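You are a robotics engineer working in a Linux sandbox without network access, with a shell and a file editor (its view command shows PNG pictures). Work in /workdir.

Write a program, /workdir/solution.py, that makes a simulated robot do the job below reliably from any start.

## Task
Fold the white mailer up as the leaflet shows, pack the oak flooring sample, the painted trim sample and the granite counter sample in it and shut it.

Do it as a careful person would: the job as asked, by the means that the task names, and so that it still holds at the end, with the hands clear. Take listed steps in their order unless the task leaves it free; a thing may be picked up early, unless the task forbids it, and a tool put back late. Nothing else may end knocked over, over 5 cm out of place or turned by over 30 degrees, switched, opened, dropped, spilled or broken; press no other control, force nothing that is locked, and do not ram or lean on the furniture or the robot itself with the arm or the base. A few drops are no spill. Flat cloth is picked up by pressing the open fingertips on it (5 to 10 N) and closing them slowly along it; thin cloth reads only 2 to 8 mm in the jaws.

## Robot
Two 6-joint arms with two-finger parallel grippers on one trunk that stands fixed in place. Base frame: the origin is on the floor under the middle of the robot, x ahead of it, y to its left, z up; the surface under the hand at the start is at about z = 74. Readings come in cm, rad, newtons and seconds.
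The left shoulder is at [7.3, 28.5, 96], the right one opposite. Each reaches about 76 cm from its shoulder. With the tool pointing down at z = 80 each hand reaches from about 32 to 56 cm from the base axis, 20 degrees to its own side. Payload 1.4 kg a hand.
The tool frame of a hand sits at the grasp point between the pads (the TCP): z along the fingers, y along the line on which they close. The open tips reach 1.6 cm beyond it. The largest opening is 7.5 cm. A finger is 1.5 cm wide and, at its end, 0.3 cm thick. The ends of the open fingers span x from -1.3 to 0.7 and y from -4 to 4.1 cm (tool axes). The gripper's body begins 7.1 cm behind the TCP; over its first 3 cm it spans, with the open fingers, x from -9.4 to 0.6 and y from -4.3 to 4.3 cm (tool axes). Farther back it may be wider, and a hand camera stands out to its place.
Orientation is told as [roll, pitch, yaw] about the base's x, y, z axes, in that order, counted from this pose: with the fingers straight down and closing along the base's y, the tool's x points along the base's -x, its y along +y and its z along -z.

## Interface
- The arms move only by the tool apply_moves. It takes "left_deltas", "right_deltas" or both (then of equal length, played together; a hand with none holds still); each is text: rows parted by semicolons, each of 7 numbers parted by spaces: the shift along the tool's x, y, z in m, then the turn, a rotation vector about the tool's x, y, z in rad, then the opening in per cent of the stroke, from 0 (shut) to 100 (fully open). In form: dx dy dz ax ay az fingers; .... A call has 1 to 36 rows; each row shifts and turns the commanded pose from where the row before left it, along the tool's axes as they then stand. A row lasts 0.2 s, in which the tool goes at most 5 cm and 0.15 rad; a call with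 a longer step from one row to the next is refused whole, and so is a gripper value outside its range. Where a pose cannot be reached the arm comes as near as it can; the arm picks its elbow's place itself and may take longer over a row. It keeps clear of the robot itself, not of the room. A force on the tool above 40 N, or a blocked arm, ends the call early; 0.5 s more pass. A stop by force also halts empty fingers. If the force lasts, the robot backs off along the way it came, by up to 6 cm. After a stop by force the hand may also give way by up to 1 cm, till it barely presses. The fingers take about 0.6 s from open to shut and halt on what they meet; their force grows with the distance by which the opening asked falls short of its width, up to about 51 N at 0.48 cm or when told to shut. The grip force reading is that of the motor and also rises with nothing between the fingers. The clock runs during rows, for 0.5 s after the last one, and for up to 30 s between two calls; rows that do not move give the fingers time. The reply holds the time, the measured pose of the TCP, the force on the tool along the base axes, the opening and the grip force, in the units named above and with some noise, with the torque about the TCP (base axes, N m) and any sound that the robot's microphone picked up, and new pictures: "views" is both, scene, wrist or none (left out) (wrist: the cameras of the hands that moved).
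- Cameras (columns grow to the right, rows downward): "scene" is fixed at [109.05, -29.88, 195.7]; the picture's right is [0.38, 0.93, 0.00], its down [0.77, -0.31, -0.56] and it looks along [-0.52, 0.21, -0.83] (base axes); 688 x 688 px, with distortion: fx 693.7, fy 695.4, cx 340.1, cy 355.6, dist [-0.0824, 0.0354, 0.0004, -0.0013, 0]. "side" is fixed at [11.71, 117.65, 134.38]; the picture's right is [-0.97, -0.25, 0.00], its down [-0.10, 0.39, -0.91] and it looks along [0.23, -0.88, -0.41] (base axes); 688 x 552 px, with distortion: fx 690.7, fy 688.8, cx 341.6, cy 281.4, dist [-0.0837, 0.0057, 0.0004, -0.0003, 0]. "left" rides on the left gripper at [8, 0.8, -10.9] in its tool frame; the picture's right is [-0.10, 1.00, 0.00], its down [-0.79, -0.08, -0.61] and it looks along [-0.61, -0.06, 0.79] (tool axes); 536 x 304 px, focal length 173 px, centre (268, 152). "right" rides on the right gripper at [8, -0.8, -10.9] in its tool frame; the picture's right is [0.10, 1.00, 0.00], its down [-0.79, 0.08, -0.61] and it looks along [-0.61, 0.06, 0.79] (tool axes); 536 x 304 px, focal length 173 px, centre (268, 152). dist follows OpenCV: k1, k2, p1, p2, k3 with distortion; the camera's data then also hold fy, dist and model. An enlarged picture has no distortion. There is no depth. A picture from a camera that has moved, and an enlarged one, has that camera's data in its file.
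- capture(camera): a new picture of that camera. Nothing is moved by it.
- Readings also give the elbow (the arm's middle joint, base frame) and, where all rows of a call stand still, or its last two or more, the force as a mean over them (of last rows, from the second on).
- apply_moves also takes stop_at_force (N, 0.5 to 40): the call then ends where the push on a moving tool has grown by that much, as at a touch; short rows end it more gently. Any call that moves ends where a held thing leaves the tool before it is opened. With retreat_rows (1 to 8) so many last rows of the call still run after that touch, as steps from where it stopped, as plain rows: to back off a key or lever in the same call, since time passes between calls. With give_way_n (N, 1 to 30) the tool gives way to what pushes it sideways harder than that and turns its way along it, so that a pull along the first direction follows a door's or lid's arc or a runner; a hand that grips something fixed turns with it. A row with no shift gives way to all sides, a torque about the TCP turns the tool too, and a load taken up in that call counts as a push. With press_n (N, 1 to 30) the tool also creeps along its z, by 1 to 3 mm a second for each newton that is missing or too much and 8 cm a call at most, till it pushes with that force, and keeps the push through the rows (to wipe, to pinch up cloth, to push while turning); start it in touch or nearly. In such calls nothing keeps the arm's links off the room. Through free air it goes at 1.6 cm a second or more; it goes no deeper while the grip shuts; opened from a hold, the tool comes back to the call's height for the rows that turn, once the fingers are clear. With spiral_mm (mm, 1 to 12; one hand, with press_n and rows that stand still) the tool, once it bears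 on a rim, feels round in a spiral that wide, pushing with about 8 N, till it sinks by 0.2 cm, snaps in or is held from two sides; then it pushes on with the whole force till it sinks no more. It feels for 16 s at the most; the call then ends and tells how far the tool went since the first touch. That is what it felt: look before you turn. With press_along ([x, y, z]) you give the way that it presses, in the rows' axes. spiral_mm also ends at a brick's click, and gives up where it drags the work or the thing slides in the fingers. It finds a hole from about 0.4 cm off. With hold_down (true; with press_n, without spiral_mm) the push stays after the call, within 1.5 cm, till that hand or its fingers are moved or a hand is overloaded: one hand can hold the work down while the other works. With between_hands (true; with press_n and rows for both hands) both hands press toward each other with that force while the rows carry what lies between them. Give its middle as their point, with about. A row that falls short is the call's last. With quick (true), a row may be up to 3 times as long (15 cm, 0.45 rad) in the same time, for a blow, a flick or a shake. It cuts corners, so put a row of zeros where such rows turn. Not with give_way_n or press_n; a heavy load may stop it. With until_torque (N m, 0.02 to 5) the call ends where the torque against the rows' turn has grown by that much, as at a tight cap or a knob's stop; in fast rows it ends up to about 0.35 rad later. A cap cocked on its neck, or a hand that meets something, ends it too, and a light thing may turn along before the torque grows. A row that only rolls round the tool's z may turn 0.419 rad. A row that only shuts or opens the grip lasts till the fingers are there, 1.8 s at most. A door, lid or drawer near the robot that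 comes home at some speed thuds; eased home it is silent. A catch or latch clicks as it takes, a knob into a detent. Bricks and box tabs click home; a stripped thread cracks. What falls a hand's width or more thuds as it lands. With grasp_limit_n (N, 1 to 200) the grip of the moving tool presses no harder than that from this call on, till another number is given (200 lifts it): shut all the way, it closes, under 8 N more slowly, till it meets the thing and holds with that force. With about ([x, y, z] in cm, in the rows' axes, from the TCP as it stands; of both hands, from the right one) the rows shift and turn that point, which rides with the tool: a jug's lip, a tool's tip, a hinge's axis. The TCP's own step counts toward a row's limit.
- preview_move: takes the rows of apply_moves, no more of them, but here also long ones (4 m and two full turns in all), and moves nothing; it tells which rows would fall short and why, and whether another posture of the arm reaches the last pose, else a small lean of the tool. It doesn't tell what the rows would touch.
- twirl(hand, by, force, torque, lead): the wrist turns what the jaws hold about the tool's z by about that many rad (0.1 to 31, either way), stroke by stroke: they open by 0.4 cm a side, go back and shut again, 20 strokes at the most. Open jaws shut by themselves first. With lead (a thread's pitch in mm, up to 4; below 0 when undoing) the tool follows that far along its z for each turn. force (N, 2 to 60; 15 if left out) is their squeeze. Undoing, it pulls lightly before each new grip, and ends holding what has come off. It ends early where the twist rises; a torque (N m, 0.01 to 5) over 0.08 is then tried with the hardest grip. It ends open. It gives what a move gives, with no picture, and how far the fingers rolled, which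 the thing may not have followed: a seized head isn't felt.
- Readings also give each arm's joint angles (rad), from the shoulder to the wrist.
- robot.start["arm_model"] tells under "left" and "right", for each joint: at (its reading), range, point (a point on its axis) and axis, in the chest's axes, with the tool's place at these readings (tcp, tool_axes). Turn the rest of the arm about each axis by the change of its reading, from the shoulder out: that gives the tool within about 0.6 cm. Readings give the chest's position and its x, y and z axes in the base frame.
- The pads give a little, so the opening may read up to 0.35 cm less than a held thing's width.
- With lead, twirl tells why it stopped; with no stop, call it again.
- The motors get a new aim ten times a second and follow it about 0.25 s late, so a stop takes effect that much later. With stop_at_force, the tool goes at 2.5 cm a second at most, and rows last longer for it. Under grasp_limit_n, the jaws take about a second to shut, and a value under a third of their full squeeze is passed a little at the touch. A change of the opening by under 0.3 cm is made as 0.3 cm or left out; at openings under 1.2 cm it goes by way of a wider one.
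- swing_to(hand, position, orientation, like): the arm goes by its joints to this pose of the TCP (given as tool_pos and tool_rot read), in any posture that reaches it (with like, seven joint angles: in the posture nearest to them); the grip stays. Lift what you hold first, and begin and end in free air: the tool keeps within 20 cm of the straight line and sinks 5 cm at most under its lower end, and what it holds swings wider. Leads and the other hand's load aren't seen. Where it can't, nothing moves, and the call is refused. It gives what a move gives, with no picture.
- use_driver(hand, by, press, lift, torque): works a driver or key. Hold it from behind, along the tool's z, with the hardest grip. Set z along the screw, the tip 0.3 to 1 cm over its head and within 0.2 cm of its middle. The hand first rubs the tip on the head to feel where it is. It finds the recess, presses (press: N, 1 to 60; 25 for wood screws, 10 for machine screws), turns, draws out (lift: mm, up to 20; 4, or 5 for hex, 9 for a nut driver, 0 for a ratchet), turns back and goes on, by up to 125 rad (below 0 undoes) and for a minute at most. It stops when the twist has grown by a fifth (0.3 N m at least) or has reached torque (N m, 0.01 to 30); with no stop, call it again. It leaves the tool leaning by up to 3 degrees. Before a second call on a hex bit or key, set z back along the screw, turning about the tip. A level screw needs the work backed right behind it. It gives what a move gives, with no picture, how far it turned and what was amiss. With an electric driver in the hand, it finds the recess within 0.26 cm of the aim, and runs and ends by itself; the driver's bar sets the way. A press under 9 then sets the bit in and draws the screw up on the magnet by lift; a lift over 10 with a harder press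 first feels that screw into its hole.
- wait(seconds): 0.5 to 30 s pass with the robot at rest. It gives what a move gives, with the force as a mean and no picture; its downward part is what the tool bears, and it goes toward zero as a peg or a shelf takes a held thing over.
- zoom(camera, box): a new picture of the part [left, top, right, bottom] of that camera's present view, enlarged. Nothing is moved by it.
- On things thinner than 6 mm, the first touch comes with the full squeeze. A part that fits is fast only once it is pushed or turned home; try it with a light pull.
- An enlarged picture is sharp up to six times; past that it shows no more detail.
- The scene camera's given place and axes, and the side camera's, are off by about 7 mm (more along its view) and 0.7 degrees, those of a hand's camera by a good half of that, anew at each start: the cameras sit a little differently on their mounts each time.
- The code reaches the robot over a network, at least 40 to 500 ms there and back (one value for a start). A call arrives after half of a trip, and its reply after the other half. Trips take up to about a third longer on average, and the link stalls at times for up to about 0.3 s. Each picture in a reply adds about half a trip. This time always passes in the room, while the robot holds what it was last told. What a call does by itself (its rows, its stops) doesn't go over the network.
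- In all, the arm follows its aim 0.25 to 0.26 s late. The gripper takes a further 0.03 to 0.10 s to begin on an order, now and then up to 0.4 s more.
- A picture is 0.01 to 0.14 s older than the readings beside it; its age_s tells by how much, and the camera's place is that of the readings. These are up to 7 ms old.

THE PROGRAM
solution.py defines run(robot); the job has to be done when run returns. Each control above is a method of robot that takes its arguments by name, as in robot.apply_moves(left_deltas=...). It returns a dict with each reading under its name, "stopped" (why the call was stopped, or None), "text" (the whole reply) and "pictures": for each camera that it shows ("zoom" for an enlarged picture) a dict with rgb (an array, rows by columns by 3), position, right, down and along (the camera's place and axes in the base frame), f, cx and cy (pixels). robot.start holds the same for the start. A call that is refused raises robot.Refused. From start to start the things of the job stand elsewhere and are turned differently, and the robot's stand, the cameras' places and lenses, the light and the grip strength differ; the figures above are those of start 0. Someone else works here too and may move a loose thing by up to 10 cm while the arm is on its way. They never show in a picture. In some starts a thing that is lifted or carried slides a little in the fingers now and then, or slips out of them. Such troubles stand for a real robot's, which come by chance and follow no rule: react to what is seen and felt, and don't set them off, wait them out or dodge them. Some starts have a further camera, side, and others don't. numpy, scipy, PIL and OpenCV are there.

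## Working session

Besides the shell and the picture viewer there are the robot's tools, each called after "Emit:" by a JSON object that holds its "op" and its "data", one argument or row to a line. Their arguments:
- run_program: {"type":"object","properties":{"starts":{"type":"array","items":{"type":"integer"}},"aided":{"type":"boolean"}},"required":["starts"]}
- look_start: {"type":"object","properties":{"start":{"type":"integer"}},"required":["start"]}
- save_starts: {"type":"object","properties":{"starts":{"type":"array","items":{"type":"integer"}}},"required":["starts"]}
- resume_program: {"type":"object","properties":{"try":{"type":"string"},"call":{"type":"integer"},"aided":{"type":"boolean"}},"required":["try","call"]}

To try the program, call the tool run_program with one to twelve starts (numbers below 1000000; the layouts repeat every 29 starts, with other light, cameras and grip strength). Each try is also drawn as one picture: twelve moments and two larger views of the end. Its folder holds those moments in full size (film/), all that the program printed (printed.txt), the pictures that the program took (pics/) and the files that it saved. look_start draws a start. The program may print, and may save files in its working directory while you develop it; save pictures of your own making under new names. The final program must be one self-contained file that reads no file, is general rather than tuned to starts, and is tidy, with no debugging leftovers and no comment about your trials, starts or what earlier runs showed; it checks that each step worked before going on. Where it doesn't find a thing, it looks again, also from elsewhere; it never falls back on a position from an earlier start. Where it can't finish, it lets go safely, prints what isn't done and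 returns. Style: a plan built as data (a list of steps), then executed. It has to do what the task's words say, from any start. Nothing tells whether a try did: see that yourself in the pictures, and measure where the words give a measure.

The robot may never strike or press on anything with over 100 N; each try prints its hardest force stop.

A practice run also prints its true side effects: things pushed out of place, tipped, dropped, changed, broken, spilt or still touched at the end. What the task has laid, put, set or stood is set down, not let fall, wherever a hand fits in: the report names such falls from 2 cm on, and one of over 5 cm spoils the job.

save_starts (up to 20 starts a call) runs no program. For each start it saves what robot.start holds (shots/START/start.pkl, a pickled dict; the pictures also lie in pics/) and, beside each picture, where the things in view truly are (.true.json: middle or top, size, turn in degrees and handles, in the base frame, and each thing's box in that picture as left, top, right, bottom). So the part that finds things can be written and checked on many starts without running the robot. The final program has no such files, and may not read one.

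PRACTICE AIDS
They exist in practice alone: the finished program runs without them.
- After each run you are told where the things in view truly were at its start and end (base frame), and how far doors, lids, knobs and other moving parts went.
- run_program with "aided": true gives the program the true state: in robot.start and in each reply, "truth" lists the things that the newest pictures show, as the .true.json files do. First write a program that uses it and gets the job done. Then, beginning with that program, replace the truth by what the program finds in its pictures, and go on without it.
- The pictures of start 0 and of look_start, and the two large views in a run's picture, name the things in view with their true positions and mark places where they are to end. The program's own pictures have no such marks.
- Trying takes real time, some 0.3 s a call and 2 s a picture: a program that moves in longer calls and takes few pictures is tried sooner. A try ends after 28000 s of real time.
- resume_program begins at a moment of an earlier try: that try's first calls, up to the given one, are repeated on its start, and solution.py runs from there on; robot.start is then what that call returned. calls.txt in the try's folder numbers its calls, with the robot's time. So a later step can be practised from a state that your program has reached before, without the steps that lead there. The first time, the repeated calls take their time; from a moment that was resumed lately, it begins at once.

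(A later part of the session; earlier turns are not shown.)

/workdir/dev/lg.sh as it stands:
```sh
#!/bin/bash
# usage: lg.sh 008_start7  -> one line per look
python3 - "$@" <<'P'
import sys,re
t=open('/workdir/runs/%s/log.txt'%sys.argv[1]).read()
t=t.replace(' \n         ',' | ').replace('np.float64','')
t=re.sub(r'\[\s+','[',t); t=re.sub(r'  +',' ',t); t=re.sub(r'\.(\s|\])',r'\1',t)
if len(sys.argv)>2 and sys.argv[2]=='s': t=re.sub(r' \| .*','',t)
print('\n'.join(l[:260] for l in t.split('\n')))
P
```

```bash
cd /workdir; for s in 24 17 25 7 9 4; do dev/lg.sh 015_start$s | cut -c1-250; echo; done
```

```text
start 24 [41 3.7 -1 ]
== slide_to [array([39.5, 2 , -1 ])] call 0
0 slid t6 [39.6 2.4 0 ] tilt 0 | l tip [-1.6 12 4.6] gap 0.00 F [-1 1 -2] r tip [-1.8 -13.1 4.5] gap 0.00 F [-0 -0 -1]
== lift_front_wall [] call 6
 IK right [0.59 1.38 0.24 1.33 -0.65 -0.03] -0.00
 pre [-1.32 0.29 -0.35] [1 4 1]
 call 10 left hand out of reach, approached as far as the arm can: row 9 (row 9: the arm would meet the other arm; short by 0.6 cm and 0.0 rad)
TROUBLE the left hand fell short
 left [-6.99 5.57 3.25] [1.2 0 -0.2] [-0.9 0.44 2.17 0.27 -0.25 0.67]
 right [4.22 -5.92 0.49] [-0.6 -0.9 22.9] [0.59 1.39 0.57 0.99 -0.66 -0.03]
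1 TROUBLE t20 [39.7 2.5 -1 ] tilt 0 | l tip [-7.2 5.3 3.3] gap 4.80 F [1 0 -0] r tip [4 5.9 0.5] gap 0.00 F [-1 -1 23]


start 17 [42.9 -3.2 2 ]
== slide_to [array([40., -1., 0])] call 0
0 slid t9 [40.2 -1.6 0 ] tilt 0 | l tip [-1.9 13.3 4.3] gap 0.00 F [1 -0 -1] r tip [-1.9 -12.2 4.4] gap 0.00 F [3 0 -3]
== lift_front_wall [] call 6
 call 9 left hand out of reach, approached as far as the arm can: row 8 (row 8: the arm would meet the other arm; short by 1.6 cm and 0.052 rad)
TROUBLE the left hand fell short
 left [-9.75 7.05 0.62] [-5.7 -0.7 -1.7] [-0.95 0.61 1.99 0.42 -0.17 0.62]
 right [4.11 -5.83 0.12] [2.6 0.6 21.5] [0.51 1.32 0.74 0.97 -0.69 -0.12]
1 TROUBLE t18 [40.3 -1.6 -1 ] tilt 0 | l tip [-10 6.9 0.6] gap 4.85 F [-6 -1 -2] r tip [3.9 5.9 0.1] gap 0.00 F [3 1 22]


start 25 [39.4 3.9 -9 ]
== slide_to [array([39.4, 2 , -5 ])] call 0
0 slid t8 [39.3 1.9 -4 ] tilt 0 | l tip [-1.6 12.4 4.4] gap 0.00 F [-1 0 -2] r tip [-1.7 -12.9 4.3] gap 0.00 F [1 1 -1]
== lift_front_wall [] call 6
 pre [-0.89 0.13 -0.27] [0 3 1]
1 front lifted t22 [39.3 1.9 -4 ] tilt 0 | l tip [-5.7 6.8 9.9] gap 4.84 F [0 -0 -2] r tip [4.1 5.9 -0 ] gap 0.00 F [1 0 22]
== lift_front_wall [] call 13
 pre [-0.87 0.29 -0.4 ] [0 3 0]
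2 front lifted t32 [39.3 1.9 -4 ] tilt 0 | l tip [-5.6 6.5 9.7] gap 4.84 F [2 -2 -1] r tip [4.1 5.9 -0 ] gap 0.00 F [0 -1 20]
== lift_front_wall [] call 19
 call 20 left hand out of reach, approached as far as the arm can: row 2 (row 2: the arm would meet the other arm; short by 1.7 cm and 0.0 rad)
TROUBLE the left hand fell short
 left [-7.13 6.33 9.62] [-1 1.2 0 ] [-0.84 0.33 1.98 0.67 -0.13 0.82]
 right [4.08 -5.87 -0.01] [1.3 -0.5 21.7] [0.56 1.3 0.79 0.83 -0.68 0.03]
3 TROUBLE t34 [39.3 1.9 -4 ] tilt 0 | l tip [-7.1 6.3 9.6] gap 4.84 F [-1 1 0] r tip [4.1 5.9 -0 ] gap 0.00 F [1 -0 22]


start 7 [36.2 -7.3 -5 ]
== slide_to [array([37.5, -4 , -5 ])] call 0
0 slid t6 [37.1 -4.1 -7 ] tilt 0 | l tip [-1.5 13 4.6] gap 0.00 F [-0 0 -2] r tip [-0.8 -12.5 4.5] gap 0.00 F [2 -0 -2]
== lift_front_wall [] call 6
 pre [0.15 0.35 0.2 ] [1 1 0]
 call 10 left hand out of reach, approached as far as the arm can: row 17 (row 17: the arm would meet the other arm; short by 0.3 cm and 0.017 rad)
TROUBLE the left hand fell short
 left [-4.4 6.87 7.12] [1.6 -2.3 -2.4] [-0.92 0.5 1.85 0.6 -0.16 0.78]
 right [4.56 -5.75 0.15] [0.7 -1.8 22.6] [0.47 1.03 1.32 0.58 -0.66 -0.01]
1 TROUBLE t18 [37.4 -4.2 -8 ] tilt 0 | l tip [-4.8 6.8 7.1] gap 6.10 F [2 -2 -2] r tip [4.2 5.9 0.1] gap 0.00 F [1 -2 23]


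start 9 [42.3 -3.1 8 ]
== slide_to [array([40., -2., 3])] call 0
0 slid t6 [39.9 -2.2 3 ] tilt 0 | l tip [-1.4 13 4.6] gap 0.00 F [-2 1 -1] r tip [-1.4 -12.7 4.5] gap 0.00 F [2 1 -2]
== lift_front_wall [] call 6
 call 7 left hand out of reach, approached as far as the arm can: row 12 (row 12: the arm would meet the other arm; short by 0.8 cm and 0.087 rad)|right hand out of reach, approached as far as the arm can: row 12 (row 12: the arm would me
TROUBLE the left hand fell short
 left [-10.05 7.73 8.95] [0.4 -0.2 -0.3] [-0.94 0.42 1.87 0.74 -0.14 0.4 ]
 right [4.44 -6.01 5.74] [7.1 2.6 -1.1] [0.52 1.22 0.69 1.12 -0.66 -0.18]
1 TROUBLE t10 [39.9 -2.2 3 ] tilt 0 | l tip [-10 7.7 8.9] gap 4.40 F [0 -0 -0] r tip [4.4 6 5.7] gap 0.00 F [7 3 -1]


start 4 [31.4 -7.4 -7 ]
probe lift 5 -20 (31.0, 6, "row 25: the arm would meet the robot's body")
probe lift 5 0 (31.5, 7, "row 24: the arm would meet the robot's body")
probe lift 12 -20 (33.5, 11, "row 20: the arm would meet the robot's body")
probe lift 12 0 (34.0, 12, "row 19: the arm would meet the robot's body")
probe scoop -20 (29.5, 3, "row 28: the arm would meet the robot's body")
probe scoop 0 (32.5, 9, "row 22: the arm would meet the robot's body")
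probe fear -20 (32.0, 8, "row 23: the arm would meet the robot's body")
probe fear 0 every row is in reach
probe hold -20 (33.0, 10, "row 21: the arm would meet the robot's body")
probe hold 0 (30.0, 4, "row 27: the arm would meet the robot's body")
probe sweep -20 (34.5, 13, "row 18: the arm would meet the robot's body")
probe sweep 0 (31.0, 6, "row 25: the arm would meet the robot's body")
== slide_to [array([34.5, -6 , -20 ])] call 1
0 slid t11 [34.4 -6.3 -18 ] tilt 0 | l tip [-1.3 13.7 4.6] gap 0.00 F [1 1 -1] r tip [-2 -12.2 4.3] gap 0.00 F [2 1 -3]
== lift_front_wall [] call 7
 pre [5.51 -1.11 1.22] [-2 -9 1]
 call 11 left hand out of reach, approached as far as the arm can: row 10 (row 10: the arm would meet the other arm; short by 0.5 cm and 0.0 rad)
TROUBLE the left hand fell short
 left [1.21 5.28 3.85] [-1.8 1.4 0.5] [-0.93 0.68 1.72 0.46 -0.15 0.96]
 right [4.22 -5.82 0.09] [1.8 1.2 18.2] [0.43 0.86 1.69 0.3 -0.61 0.16]
1 TROUBLE t21 [34.4 -6.3 -18 ] tilt 0 | l tip [1.2 5.3 3.8] gap 7.50 F [-2 1 0] r tip [4.2 5.8 0.1] gap 0.00 F [2 1 18]
```

```bash
cd /workdir && ls . dev dev/src exp runs | head -150 && wc -l dev/src/* exp/e15.py exp/head.py
```

```text
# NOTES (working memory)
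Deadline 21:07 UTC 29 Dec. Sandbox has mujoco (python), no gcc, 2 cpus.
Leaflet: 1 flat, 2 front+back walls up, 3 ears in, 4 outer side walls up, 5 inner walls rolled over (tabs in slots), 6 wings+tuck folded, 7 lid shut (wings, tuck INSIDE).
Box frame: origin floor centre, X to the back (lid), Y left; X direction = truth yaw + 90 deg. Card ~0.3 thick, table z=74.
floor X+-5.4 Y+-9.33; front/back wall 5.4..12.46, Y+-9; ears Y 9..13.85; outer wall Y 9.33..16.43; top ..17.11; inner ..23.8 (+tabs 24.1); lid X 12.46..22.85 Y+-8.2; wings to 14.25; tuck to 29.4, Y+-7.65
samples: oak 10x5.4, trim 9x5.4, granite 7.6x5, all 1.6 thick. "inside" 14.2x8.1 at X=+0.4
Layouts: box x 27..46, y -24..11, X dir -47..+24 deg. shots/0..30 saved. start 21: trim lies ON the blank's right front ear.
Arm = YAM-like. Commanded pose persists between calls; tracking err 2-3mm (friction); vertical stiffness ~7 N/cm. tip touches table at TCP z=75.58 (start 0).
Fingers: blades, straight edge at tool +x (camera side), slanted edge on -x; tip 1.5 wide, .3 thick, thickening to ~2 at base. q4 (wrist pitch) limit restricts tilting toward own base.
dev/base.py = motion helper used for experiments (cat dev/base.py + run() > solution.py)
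REAL SIM IS SLOW: ~8 s real per sim s + ~4.5 min overhead per run. log to log.txt not print (reply echoes prints). dev/last.sh shows log+montage (pics/m.png)
Friction-lift of flat flap edge w/ fingertip works up to ~20deg w/ 4-8N preload (lateral arm stiffness ~2.7N/cm, deadband .5cm), then slips; crease elastic at <=8deg, k~0.8 Ncm/deg per 10.5cm. Holding with 12N slid at ~9N push.
Starts in one run_program call run IN PARALLEL (>=4). Reply costs ~1.5k tokens per start. dev/lg.sh RUN shows log; dev/mont.py RUN 'pattern' cols width -> pics/m.png
Friction lift WORKS with open jaws, INNER pad face of outer finger, tool tilt 10deg toward flap, N=7.5N radial + 2.5N tangential, hold hand ~22N (ear to 83deg, inner wall to 68). Outer face of closed fingers slipped at 22deg.
Crease set: 83->40, 68->33, 22->8.5, 6->0.4; peak moment at ~15deg then softens. When a row is 'out of reach' the commanded pose resets (must resync).
Run 009: ear set: 70->33,118->59,154->78,172->92 (1s), 172 held +5s ->103 (CREEP). inner wall 154/top 26 -> 82/10 (inner yields first, top little). Over-bend by pushing with closed tip along arc r=3.6..5 works.
Single-point hold: blank PIVOTS if push line misses the hold point (start 24).
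data: runs/009_start3/prev.pkl (previews), runs/009_start10/pics.pkl (hand cam pics), runs/009_*/log.pkl (cmd vs readings)
.:
__pycache__
dev
geo0.py
pics
rect0.py
runs
shots
solution.py
start0

dev:
A.txt
B.txt
C.txt
a.py
b.py
base.py
blank.py
build.sh
c.py
calib.py
calls.py
exp
fithand.py
fitk.py
kin.py
l14.py
lg.sh
mont.py
pre.py
rectall.py
rectbase.py
sim.py
src
st
static.py
t.py

dev/src:
10_model.py
20_arm.py
30_truth.py
40_hands.py
50_steps.py

runs:
003_start0
004_start0
005_start7
006_start7
007_start7
008_start14
008_start24
008_start3
008_start7
009_start10
009_start24
009_start25
009_start3
009_start7
010_start10
010_start2
010_start3
010_start4
010_start7
011_start17
011_start24
011_start25
011_start3
011_start7
011_start9
012_start17
012_start24
012_start25
012_start7
012_start9
013_start17
013_start24
013_start7
013_start9
014_start17
014_start24
014_start25
014_start7
014_start9
015_start17
015_start24
015_start25
015_start4
015_start7
015_start9
  108 dev/src/10_model.py
  161 dev/src/20_arm.py
   26 dev/src/30_truth.py
  119 dev/src/40_hands.py
  240 dev/src/50_steps.py
  654 totalls: cannot access 'exp': No such file or directory
wc: exp/e15.py: No such file or directory
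wc: exp/head.py: No such file or directory
```

```bash
cd /workdir && cat dev/src/10_model.py dev/src/20_arm.py
```

```text
"""Folds the white mailer, packs the three samples in it and shuts it.

Lengths are in cm, forces in N. The mailer's frame has its origin on the table under the middle
of its floor, X toward the lid and Y to the left. Moves are written for the left side and
mirrored for the right one.
"""
from collections import namedtuple

import cv2
import numpy as np
from scipy.spatial.transform import Rotation

X, Y, Z = np.eye(3)
LEFT, RIGHT = 1, -1
SIDES = (LEFT, RIGHT)
NAME = {LEFT: "left", RIGHT: "right"}
TABLE = 74.0
CARD = 0.3


class Trouble(Exception):
    """A step did not come out as it should."""


def vec(*parts):
    return np.array(parts, float)


def unit(v):
    return v / np.linalg.norm(v)


def cos(degrees):
    return np.cos(np.radians(degrees))


def sin(degrees):
    return np.sin(np.radians(degrees))


def cross(a, b):
    return np.array([a[1] * b[2] - a[2] * b[1], a[2] * b[0] - a[0] * b[2], a[0] * b[1] - a[1] * b[0]])


def rotation(vector):
    return cv2.Rodrigues(np.asarray(vector, float))[0]


def rotvec(matrix):
    return Rotation.from_matrix(matrix).as_rotvec()


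def about(axis, degrees):
    return rotation(np.radians(degrees) * axis)


def wrapped(degrees, period=360):
    return (degrees + period / 2) % period - period / 2


# ---------------------------------------------------------------- the blank

Panel = namedtuple("Panel", "parent hinge axis outline")


def cut_blank():
    """The flat blank's panels, parents first; a positive angle about `axis` folds a panel up."""
    def both_halves(half):
        return half + [(x, -y) for x, y in half[::-1]]

    panels = {
        "floor": (None, (0, 0), Z, both_halves([(-5.4, 9.33), (5.4, 9.33)])),
        "front wall": ("floor", (-5.4, 0), Y, both_halves([(-5.4, 9), (-12.46, 9)])),
        "back wall": ("floor", (5.4, 0), -Y, both_halves([(5.4, 9), (12.46, 9)])),
        "lid": ("back wall", (12.46, 0), -Y, both_halves([(12.46, 8.2), (22.85, 8.2)])),
        "tuck": ("lid", (22.85, 0), -Y,
                 both_halves([(22.85, 7.65), (27.5, 7.65), (28.45, 7.4), (29.15, 6.7), (29.4, 5.75)])),
    }
    ear = [(5.75, 9), (12.2, 9), (12.15, 11.5), (10.7, 13.85), (6.1, 13.85), (5.75, 13.5)]
    wing = [(12.85, 8.2), (22.3, 8.2), (20.2, 14.25), (17.3, 14.2), (15.5, 13), (14, 11.5), (13, 9.5)]
    for side in SIDES:
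        own = NAME[side] + " "
        for name, parent, outline in (
                ("front ear", "front wall", [(-x, y) for x, y in ear]),
                ("back ear", "back wall", ear),
                ("outer wall", "floor", [(-5.55, 9.33), (5.55, 9.33), (5.55, 16.43), (-5.55, 16.43)]),
                ("wall top", own + "outer wall", [(-5.2, 16.43), (5.2, 16.43), (5.2, 17.11), (-5.2, 17.11)]),
                ("inner wall", own + "wall top", [(-5.15, 17.11), (5.15, 17.11), (4.85, 23.8), (-4.85, 23.8)]),
                ("wing", "lid", wing)):
            panels[own + name] = (parent, (0, side * outline[0][1]), side * X, [(x, side * y) for x, y in outline])
    return {name: Panel(parent, vec(*hinge, CARD / 2), axis, np.array([(x, y, CARD / 2) for x, y in outline]))
            for name, (parent, hinge, axis, outline) in panels.items()}


PANELS = cut_blank()
CREASES = [name for name in PANELS if name != "floor"]


def panel_frames(angles):
    """Each panel's rotation and shift from its flat place, given the creases' angles in degrees."""
    frames = {"floor": (np.eye(3), np.zeros(3))}
    for name in CREASES:
        panel = PANELS[name]
        turn, (parent_turn, parent_shift) = about(panel.axis, angles[name]), frames[panel.parent]
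        frames[name] = (parent_turn @ turn, parent_turn @ (panel.hinge - turn @ panel.hinge) + parent_shift)
    return frames


# ---------------------------------------------------------------- the arms

DOWN = np.diag([-1.0, 1.0, -1.0])
FINGERTIP = vec(0, 0, 1.6)
FULL_GAP = 7.5

Key = namedtuple("Key", "position turn gap push pace")
Key.__doc__ = "A TCP pose with the jaws' gap, the force that the fingertips exert and the cm per row on the way there."


class Arm:
    """Kinematics and joint springs of one arm, and what it was last told."""

    UPPER, FORE, KINK, WRIST, TOOL = 26.4, 25.224, 0.2402, 7.41, vec(4.43, 0, 16.61)
    LOW = vec(-2.58, -1.535, 0.035, -1.535, -1.535, -2.059)
    HIGH = vec(2.58, 2.059, 3.054, 1.535, 1.535, 2.059)
    STIFFNESS = vec(7000, 6900, 6300, 1570, 1280, 1120)
    FRICTION = vec(30, 70, 65, 14, 12, 7)

    def __init__(self, side, reply):
        self.side, self.name, self.base = side, NAME[side], vec(6, 30 * side, 96)
        self.offset = np.zeros(6)
        self.trim = np.zeros(6)
        self.lead = np.zeros(6)
        self.read(reply)
        self.take_over(self.gap)
        if np.linalg.norm(rotvec(self.told[1] @ DOWN)) < 0.04:
            self.told = (self.told[0], DOWN)

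    def read(self, reply):
        self.reading = (np.array(reply[self.name + "_tool_pos"], float),
                        Rotation.from_euler("xyz", reply[self.name + "_tool_rot"]).as_matrix() @ DOWN)
        self.joints = self.solve(*self.reading)[0]
        self.gap = reply[self.name + "_gripper_width"]
        self.force = np.array(reply[self.name + "_force"], float)

    def take_over(self, gap):
        """Goes on from where the arm stands."""
        self.told = self.reading
        self.key = Key(*self.pose(), gap, np.zeros(3), 3)
        self.aim = self.joints + self.offset

    def pose(self):
        return self.chain(self.joints + self.offset)[:2]

    def chain(self, q):
        """The TCP's position and turn, and a point on each joint's axis with that axis."""
        out = vec(np.cos(q[0]), np.sin(q[0]), 0)
        across = vec(-out[1], out[0], 0)

        def ray(angle):
            return np.sin(angle) * out + np.cos(angle) * Z

        shoulder = self.base + 2 * out
        elbow = shoulder + self.UPPER * ray(q[1])
        pitch = elbow + self.FORE * ray(q[1] + q[2] - self.KINK)
        link, yaw_axis = ray(q[1:4].sum()), ray(q[1:4].sum() + np.pi / 2)
        wrist = pitch + self.WRIST * link
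        z = np.cos(q[4]) * link + np.sin(q[4]) * cross(yaw_axis, link)
        x = np.cos(q[5]) * yaw_axis + np.sin(q[5]) * cross(z, yaw_axis)
        turn = np.column_stack([x, cross(z, x), z])
        return (wrist + turn @ self.TOOL, turn, np.array([self.base, shoulder, elbow, pitch, wrist, wrist]),
                np.array([Z, across, across, across, yaw_axis, z]))

    def solve(self, position, turn):
        """The joint angles of a pose, and by how many rad they keep off the nearest limit."""
        wrist, z = position - turn @ self.TOOL - self.base, turn[:, 2]
        swing = np.arctan2(wrist[1], wrist[0])
        out = vec(np.cos(swing), np.sin(swing), 0)
        yaw = -np.arcsin(np.clip(z @ vec(-out[1], out[0], 0), -1, 1))
        dip = np.arctan2(z @ out, z[2]) % (2 * np.pi)
        yaw_axis = np.cos(dip) * out - np.sin(dip) * Z
        roll = np.arctan2(turn[:, 0] @ cross(z, yaw_axis), turn[:, 0] @ yaw_axis)
        far, high = wrist @ out - 2 - self.WRIST * np.sin(dip), wrist[2] - self.WRIST * np.cos(dip)
        span = np.hypot(far, high)
        bend = np.arccos(np.clip((span ** 2 - self.UPPER ** 2 - self.FORE ** 2) / (2 * self.UPPER * self.FORE), -1, 1))
        lift = np.arctan2(far, high) - np.arctan2(self.FORE * np.sin(bend), self.UPPER + self.FORE * np.cos(bend))
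        q = vec(swing, lift, bend + self.KINK, dip - lift - bend - self.KINK, yaw, roll)
        return q, min((q - self.LOW).min(), (self.HIGH - q).min(), (self.UPPER + self.FORE - span) / 10)

    def torques(self, q, push):
        position, turn, points, axes = self.chain(q)
        return np.cross(axes, position + turn @ FINGERTIP - points) @ push

    def row(self, key):
        """The row that brings the true hand to the key, allowing for soft joints and their friction."""
        q, margin = self.solve(key.position, key.turn)
        if margin < 0: log('      IK', self.name, np.round(q, 2), '%.2f' % margin)
        slack = self.FRICTION / self.STIFFNESS
        self.lead = np.clip(self.lead + q - self.aim, -slack, slack)
        order = q - self.offset + self.trim + self.lead + self.torques(q, key.push) / self.STIFFNESS
        position, turn = self.chain(np.clip(order, self.LOW + 0.01, self.HIGH - 0.01))[:2]
        shift, spin = self.told[1].T @ (position - self.told[0]), rotvec(self.told[1].T @ turn)
        shift, spin = (np.round(v * min(1, most / (np.linalg.norm(v) + 1e-9)), 5)
                       for v, most in ((shift / 100, 0.049), (spin, 0.148)))
        self.told = (self.told[0] + self.told[1] @ shift * 100, self.told[1] @ rotation(spin))
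        self.key, self.aim = key, q
        return " ".join("%.5f" % v for v in (*shift, *spin)) + " %.1f" % min(100, 100 * key.gap / FULL_GAP)

    def between(self, keys):
        """One key for each row on straight lines through the keys."""
        rows, last = [], self.key
        for key in keys:
            spin = rotvec(last.turn.T @ key.turn)
            count = int(max(1, *np.ceil([np.linalg.norm(key.position - last.position) / key.pace - 1e-6,
                                         np.linalg.norm(spin) / 0.13, np.linalg.norm(key.push - last.push) / 6,
                                         abs(key.gap - last.gap) / 2.6])))
            for share in np.arange(1, count + 1) / count:
                position, gap, push = (a + (b - a) * share for a, b in (
                    (last.position, key.position), (last.gap, key.gap), (last.push, key.push)))
                rows.append(Key(position, last.turn @ rotation(spin * share), gap, push, key.pace))
            last = key
        return rows

    def swing(self, start, end):
        """Keys from one pose to another by the joints."""
        a, b = self.solve(start.position, start.turn)[0], self.solve(end.position, end.turn)[0]
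        coarse = [self.chain(q)[:2] for q in np.linspace(a, b, 9)]
        count = int(1 + 8 * max(max(np.linalg.norm(p - q) / 4.2, np.linalg.norm(rotvec(r.T @ s)) / 0.125)
                                for (p, r), (q, s) in zip(coarse, coarse[1:])))
        return [Key(*self.chain(a + (b - a) * share)[:2], start.gap + (end.gap - start.gap) * share, end.push, 4.5)
                for share in np.arange(1, count + 1) / count]


class Rig:
    """Plays keys on the two arms."""

    def __init__(self, robot):
        self.robot, self.reply = robot, robot.start
        self.arms = {side: Arm(side, robot.start) for side in SIDES}

    def take(self, reply):
        self.reply = reply
        for arm in self.arms.values():
            arm.read(reply)
        return reply

    def move(self, paths, **options):
        """Plays a list of keys on each of the given sides, together."""
        rows = {side: self.arms[side].between(keys) for side, keys in paths.items()}
        count = max(map(len, rows.values()))
        rows = {side: keys + keys[-1:] * (count - len(keys)) for side, keys in rows.items()}
        for first in range(0, count, 36):
            deltas = {NAME[side] + "_deltas": ";".join(map(self.arms[side].row, keys[first:first + 36]))
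                      for side, keys in rows.items()}
            reply = self.take(self.robot.apply_moves(**deltas, **options))
            short = [side for side in rows if any("out of reach" in name and NAME[side] in name for name in reply)]
            if reply["stopped"] or short:
                for side in rows if reply["stopped"] else short:
                    self.arms[side].take_over(self.arms[side].key.gap)
                raise Trouble(reply["stopped"] or "the %s hand fell short" % NAME[short[0]])

    def settle(self, side):
        """In free air, takes up what the arm lacks to its key."""
        arm = self.arms[side]
        arm.trim = np.clip(arm.trim + 0.8 * (arm.aim - arm.joints - arm.offset), -0.05, 0.05)

    def wait(self, seconds):
        self.take(self.robot.wait(seconds=seconds))
```

```bash
cd /workdir && cat dev/src/30_truth.py dev/src/40_hands.py
```

```text
import os
SHOOT=('slid','front lifted','front folded','released','ear lifted','ear folded','inner lifted','over ear','back held','outer up','pushed','side let go','gripped','over box','packed','lid held','tuck folded','lid let go','wings let go','by lid','end')
class Eyes:
    """Stand-in for vision: reads the truth."""
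    def __init__(self, rig):
        self.rig=rig; self.angle={n:0. for n in CREASES}; self.place=np.zeros(3); self.n=0; self.shown={}; self.samples={}; self.note(rig.reply)
    def note(self,r):
        for t in r.get('truth') or []:
            n=t['name']
            if n=='white mailer': self.place=vec(*t['centre'][:2],wrapped(t['yaw']+90)); self.tilt=t.get('tilt')
            elif 'now' in t and n.startswith('white mailer'): self.angle[n[13:].replace('lid wing','wing').replace('tuck flap','tuck')]=t['now']
            elif 'sample' in n: self.samples[n]=t
    def look(self,tag='',at=(0,0,4),rad=24):
        R=self.rig.robot
        if hasattr(R,'snap'): self.note(self.rig.take(R.wait(.3))); R.snap(tag)
        else:
            name='side' if 'side' in R.start['pictures'] else 'scene'; cam=R.start['pictures'][name]
            P=vec(*self.place[:2],TABLE)+about(Z,self.place[2])@vec(*at)-cam['position']; u,v=vec(P@cam['right'],P@cam['down'])/(P@cam['along'])*cam['f']+[cam['cx'],cam['cy']]; r=rad*cam['f']/np.linalg.norm(P); H,W=cam['rgb'].shape[:2]
            if tag in SHOOT:
                for c in ('left','right'): self.note(R.capture(camera=c))
            if tag in ('slid','front folded','back held','side let go','wings let go','end'): self.note(R.capture(camera='scene'))
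            o=R.zoom(camera=name,box=[int(max(0,u-r)),int(max(0,v-r*H/W)),int(min(W,u+r)),int(min(H,v+r*H/W))]); self.note(o)
            im=o['pictures']['zoom']['rgb'][...,::-1].copy(); cv2.putText(im,'%d %s'%(self.n,tag),(3,22),0,.8,(0,255,255),2); cv2.imwrite('s%02d.png'%self.n,im); self.n+=1
        if tag not in os.environ.get("QUIET","").split(","): log('%d %-12s t%.0f'%(self.n-1,tag,self.rig.reply['t']),np.round(self.place,1),'tilt %.0f'%self.tilt,' '.join('%s=%.0f'%(''.join(w[0] for w in n.split()) if ' ' in n else n,a) for n,a in self.angle.items() if abs(a-self.shown.get(n,0))>1.5 and not self.shown.update({n:a})),*([] if hasattr(R,'snap') else ['\n        ']+['%s tip %s gap %.2f F %s'%(NAME[s][0],np.round(about(Z,-self.place[2])@(a.pose()[0]+a.pose()[1]@FINGERTIP-vec(*self.place[:2],TABLE)),1),a.gap,np.round(a.force)) for s,a in self.rig.arms.items()]))


# ---------------------------------------------------------------- moves in the mailer's frame

def tool(heading=0, lean=0, bank=0):
    """A turn of the left tool: about the vertical, then fingers forward, then fingers toward its right."""
    return about(Z, heading) @ about(Y, -lean) @ about(X, -bank) @ DOWN


def sided(side, name):
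    return NAME[side] + " " + name


class Hands:
    """The moves that the steps are made of."""

    def __init__(self, rig, eyes):
        self.rig, self.eyes = rig, eyes

    def frame(self, side, place=None):
        """The matrix and origin that take the mailer's frame, mirrored for the right side, to the base."""
        x, y, heading = self.eyes.place if place is None else place
        return about(Z, heading) @ np.diag([1, side, 1]), vec(x, y, TABLE)

    def key(self, side, at, turn, gap=0, finger=0, push=(0, 0, 0), pace=3, place=None):
        """The key with the fingertips' middle (or the pad of finger +1 or -1) at a point."""
        axes, origin = self.frame(side, place)
        position = origin + axes @ (vec(*at) - turn @ (FINGERTIP + finger * gap / 2 * Y))
        return Key(position, axes @ turn @ np.diag([1, side, 1]), gap, axes @ vec(*push), pace)

    def tip(self, side, finger=0):
        """Where the fingertips have got to."""
        arm, (axes, origin) = self.rig.arms[side], self.frame(side)
        position, turn = arm.pose()
        return axes.T @ (position + turn @ (FINGERTIP + side * finger * arm.gap / 2 * Y) - origin)

    def move(self, side, *keys, **options):
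        self.rig.move({side: keys}, **options)

    def route(self, side, key, height=9):
        """Keys that go up to the height, swing over and come down to the key."""
        arm = self.rig.arms[side]
        start, end = (k._replace(position=vec(*k.position[:2], max(k.position[2], TABLE + height + 1.6)),
                                 push=np.zeros(3), pace=4) for k in (arm.key, key))
        return [arm.key._replace(push=np.zeros(3))] * 2 * bool(arm.key.push.any()) + [start] + arm.swing(start, end) + [key]

    def reach(self, keys, height=9):
        """Brings the hands to keys in free air."""
        paths = {side: self.route(side, key, height) for side, key in keys.items()}
        if len(paths) == 2:
            shifts = [key.position[1] - self.rig.arms[side].key.position[1] for side, key in keys.items()]
            behind = RIGHT if sum(shifts) > 0 else LEFT
            paths[behind] = [self.rig.arms[behind].key] * int(min(6, abs(sum(shifts)) / 4)) + paths[behind]
        self.rig.move(paths)
        for side in keys:
            self.rig.settle(side)

    def rest_key(self, side):
        return self.key(side, (-4, 25, 13), tool(-30, 15), FULL_GAP)

    def rest(self, *sides):
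        self.reach({side: self.rest_key(side) for side in sides})

    def let_go(self, side, gap, away):
        """Eases off where the hand stands, opens it and takes it away."""
        arm = self.rig.arms[side]
        key = Key(*arm.pose(), arm.key.gap, np.zeros(3), 3)
        self.move(side, key, key._replace(gap=gap), key._replace(gap=gap),
                  key._replace(gap=gap, position=key.position + self.frame(side)[0] @ away))

    def press_keys(self, side, at, turn, force):
        """The keys above a point of the flat card, on it and pressing on it."""
        return (self.key(side, (*at, 2.5), turn), self.key(side, (*at, 0), turn, pace=1.3),
                self.key(side, (*at, CARD), turn, push=-force * Z))

    def arrive(self, side, key, hold, height=9):
        """Brings one hand to a key in free air, and the other down on the blank unless it is there already."""
        held = self.rig.arms[-side].key
        if held.push.any() and np.linalg.norm(held.position - hold[-1].position) < 1.2:
            self.reach({side: key}, height)
        else:
            self.reach({side: key, -side: hold[0]}, height)
            self.move(-side, *hold[1:])

    def lift_edge(self, side, edge, inward, width, turn, finger, hold, gap, press, drag, top):
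        """Presses a pad against a flat flap's edge and takes it up, while the other hand holds the blank."""
        edge = vec(*edge, 0)

        def key(at, **more):
            return self.key(side, at, turn, gap, finger, **more)

        self.arrive(side, key(edge - 1.5 * inward + 2.5 * Z), hold)
        self.move(side, key(edge - 1.5 * inward - 0.2 * Z, pace=1.3), key(edge - 1.5 * inward, push=-4 * Z),
                  key(edge, push=-4 * Z, pace=0.8), *(key(edge, push=share * press * inward - 4 * Z) for share in (0.5, 1)))
        hinge = self.tip(side, finger) + width * inward
        log('      pre', np.round(self.tip(side, finger) - edge, 2), np.degrees(rotvec(self.frame(side)[0].T @ self.rig.arms[side].pose()[1] @ np.diag([1, side, 1]) @ turn.T)).round(0))
        keys = []
        for angle in (0, 0.5, 1, 2, 4, 7, 10, 18, 28, 38, 50, top):
            ray, onward = sin(angle) * Z - cos(angle) * inward, cos(angle) * Z + sin(angle) * inward
            push = (np.interp(angle, (0, 1, 2, 10), (-2, -0.5, 0, drag)) * onward
                    - np.interp(angle, (20, 60), (press, 3)) * ray)
            keys.append(key(hinge + width * ray, push=push, pace=0.5 if angle < 30 else 0.8))
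        end = hinge + width * ray
        self.move(side, *keys, key(end), key(end + 0.5 * inward + 2.5 * Z, pace=1.5))

    def crease(self, side, hinge, flat, normal, radius, turn, start, end, dwell, force, overlap=0):
        """Keys that push a flap round its hinge with the shut fingers, keep it there and let it come back.

        While the flap is too low for the tips to get under it, its edge lies `overlap` up the fingers.
        """
        def key(angle, push, pace=1.4):
            ray, onward = cos(angle) * flat + sin(angle) * normal, cos(angle) * normal - sin(angle) * flat
            at = hinge + radius * ray - 0.6 * onward
            if overlap and turn[:, 2] @ onward < 0:
                at = at + overlap * (ray + turn[:, 2])
            return self.key(side, at, turn, push=push * onward, pace=pace)

        keys = [key(angle, force) for angle in np.linspace(start, end, 2 + int((end - start) / 20))]
        return keys + keys[-1:] * round(dwell / 0.2) + [key(end - 20, 0), key(end - 40, 0)]
```

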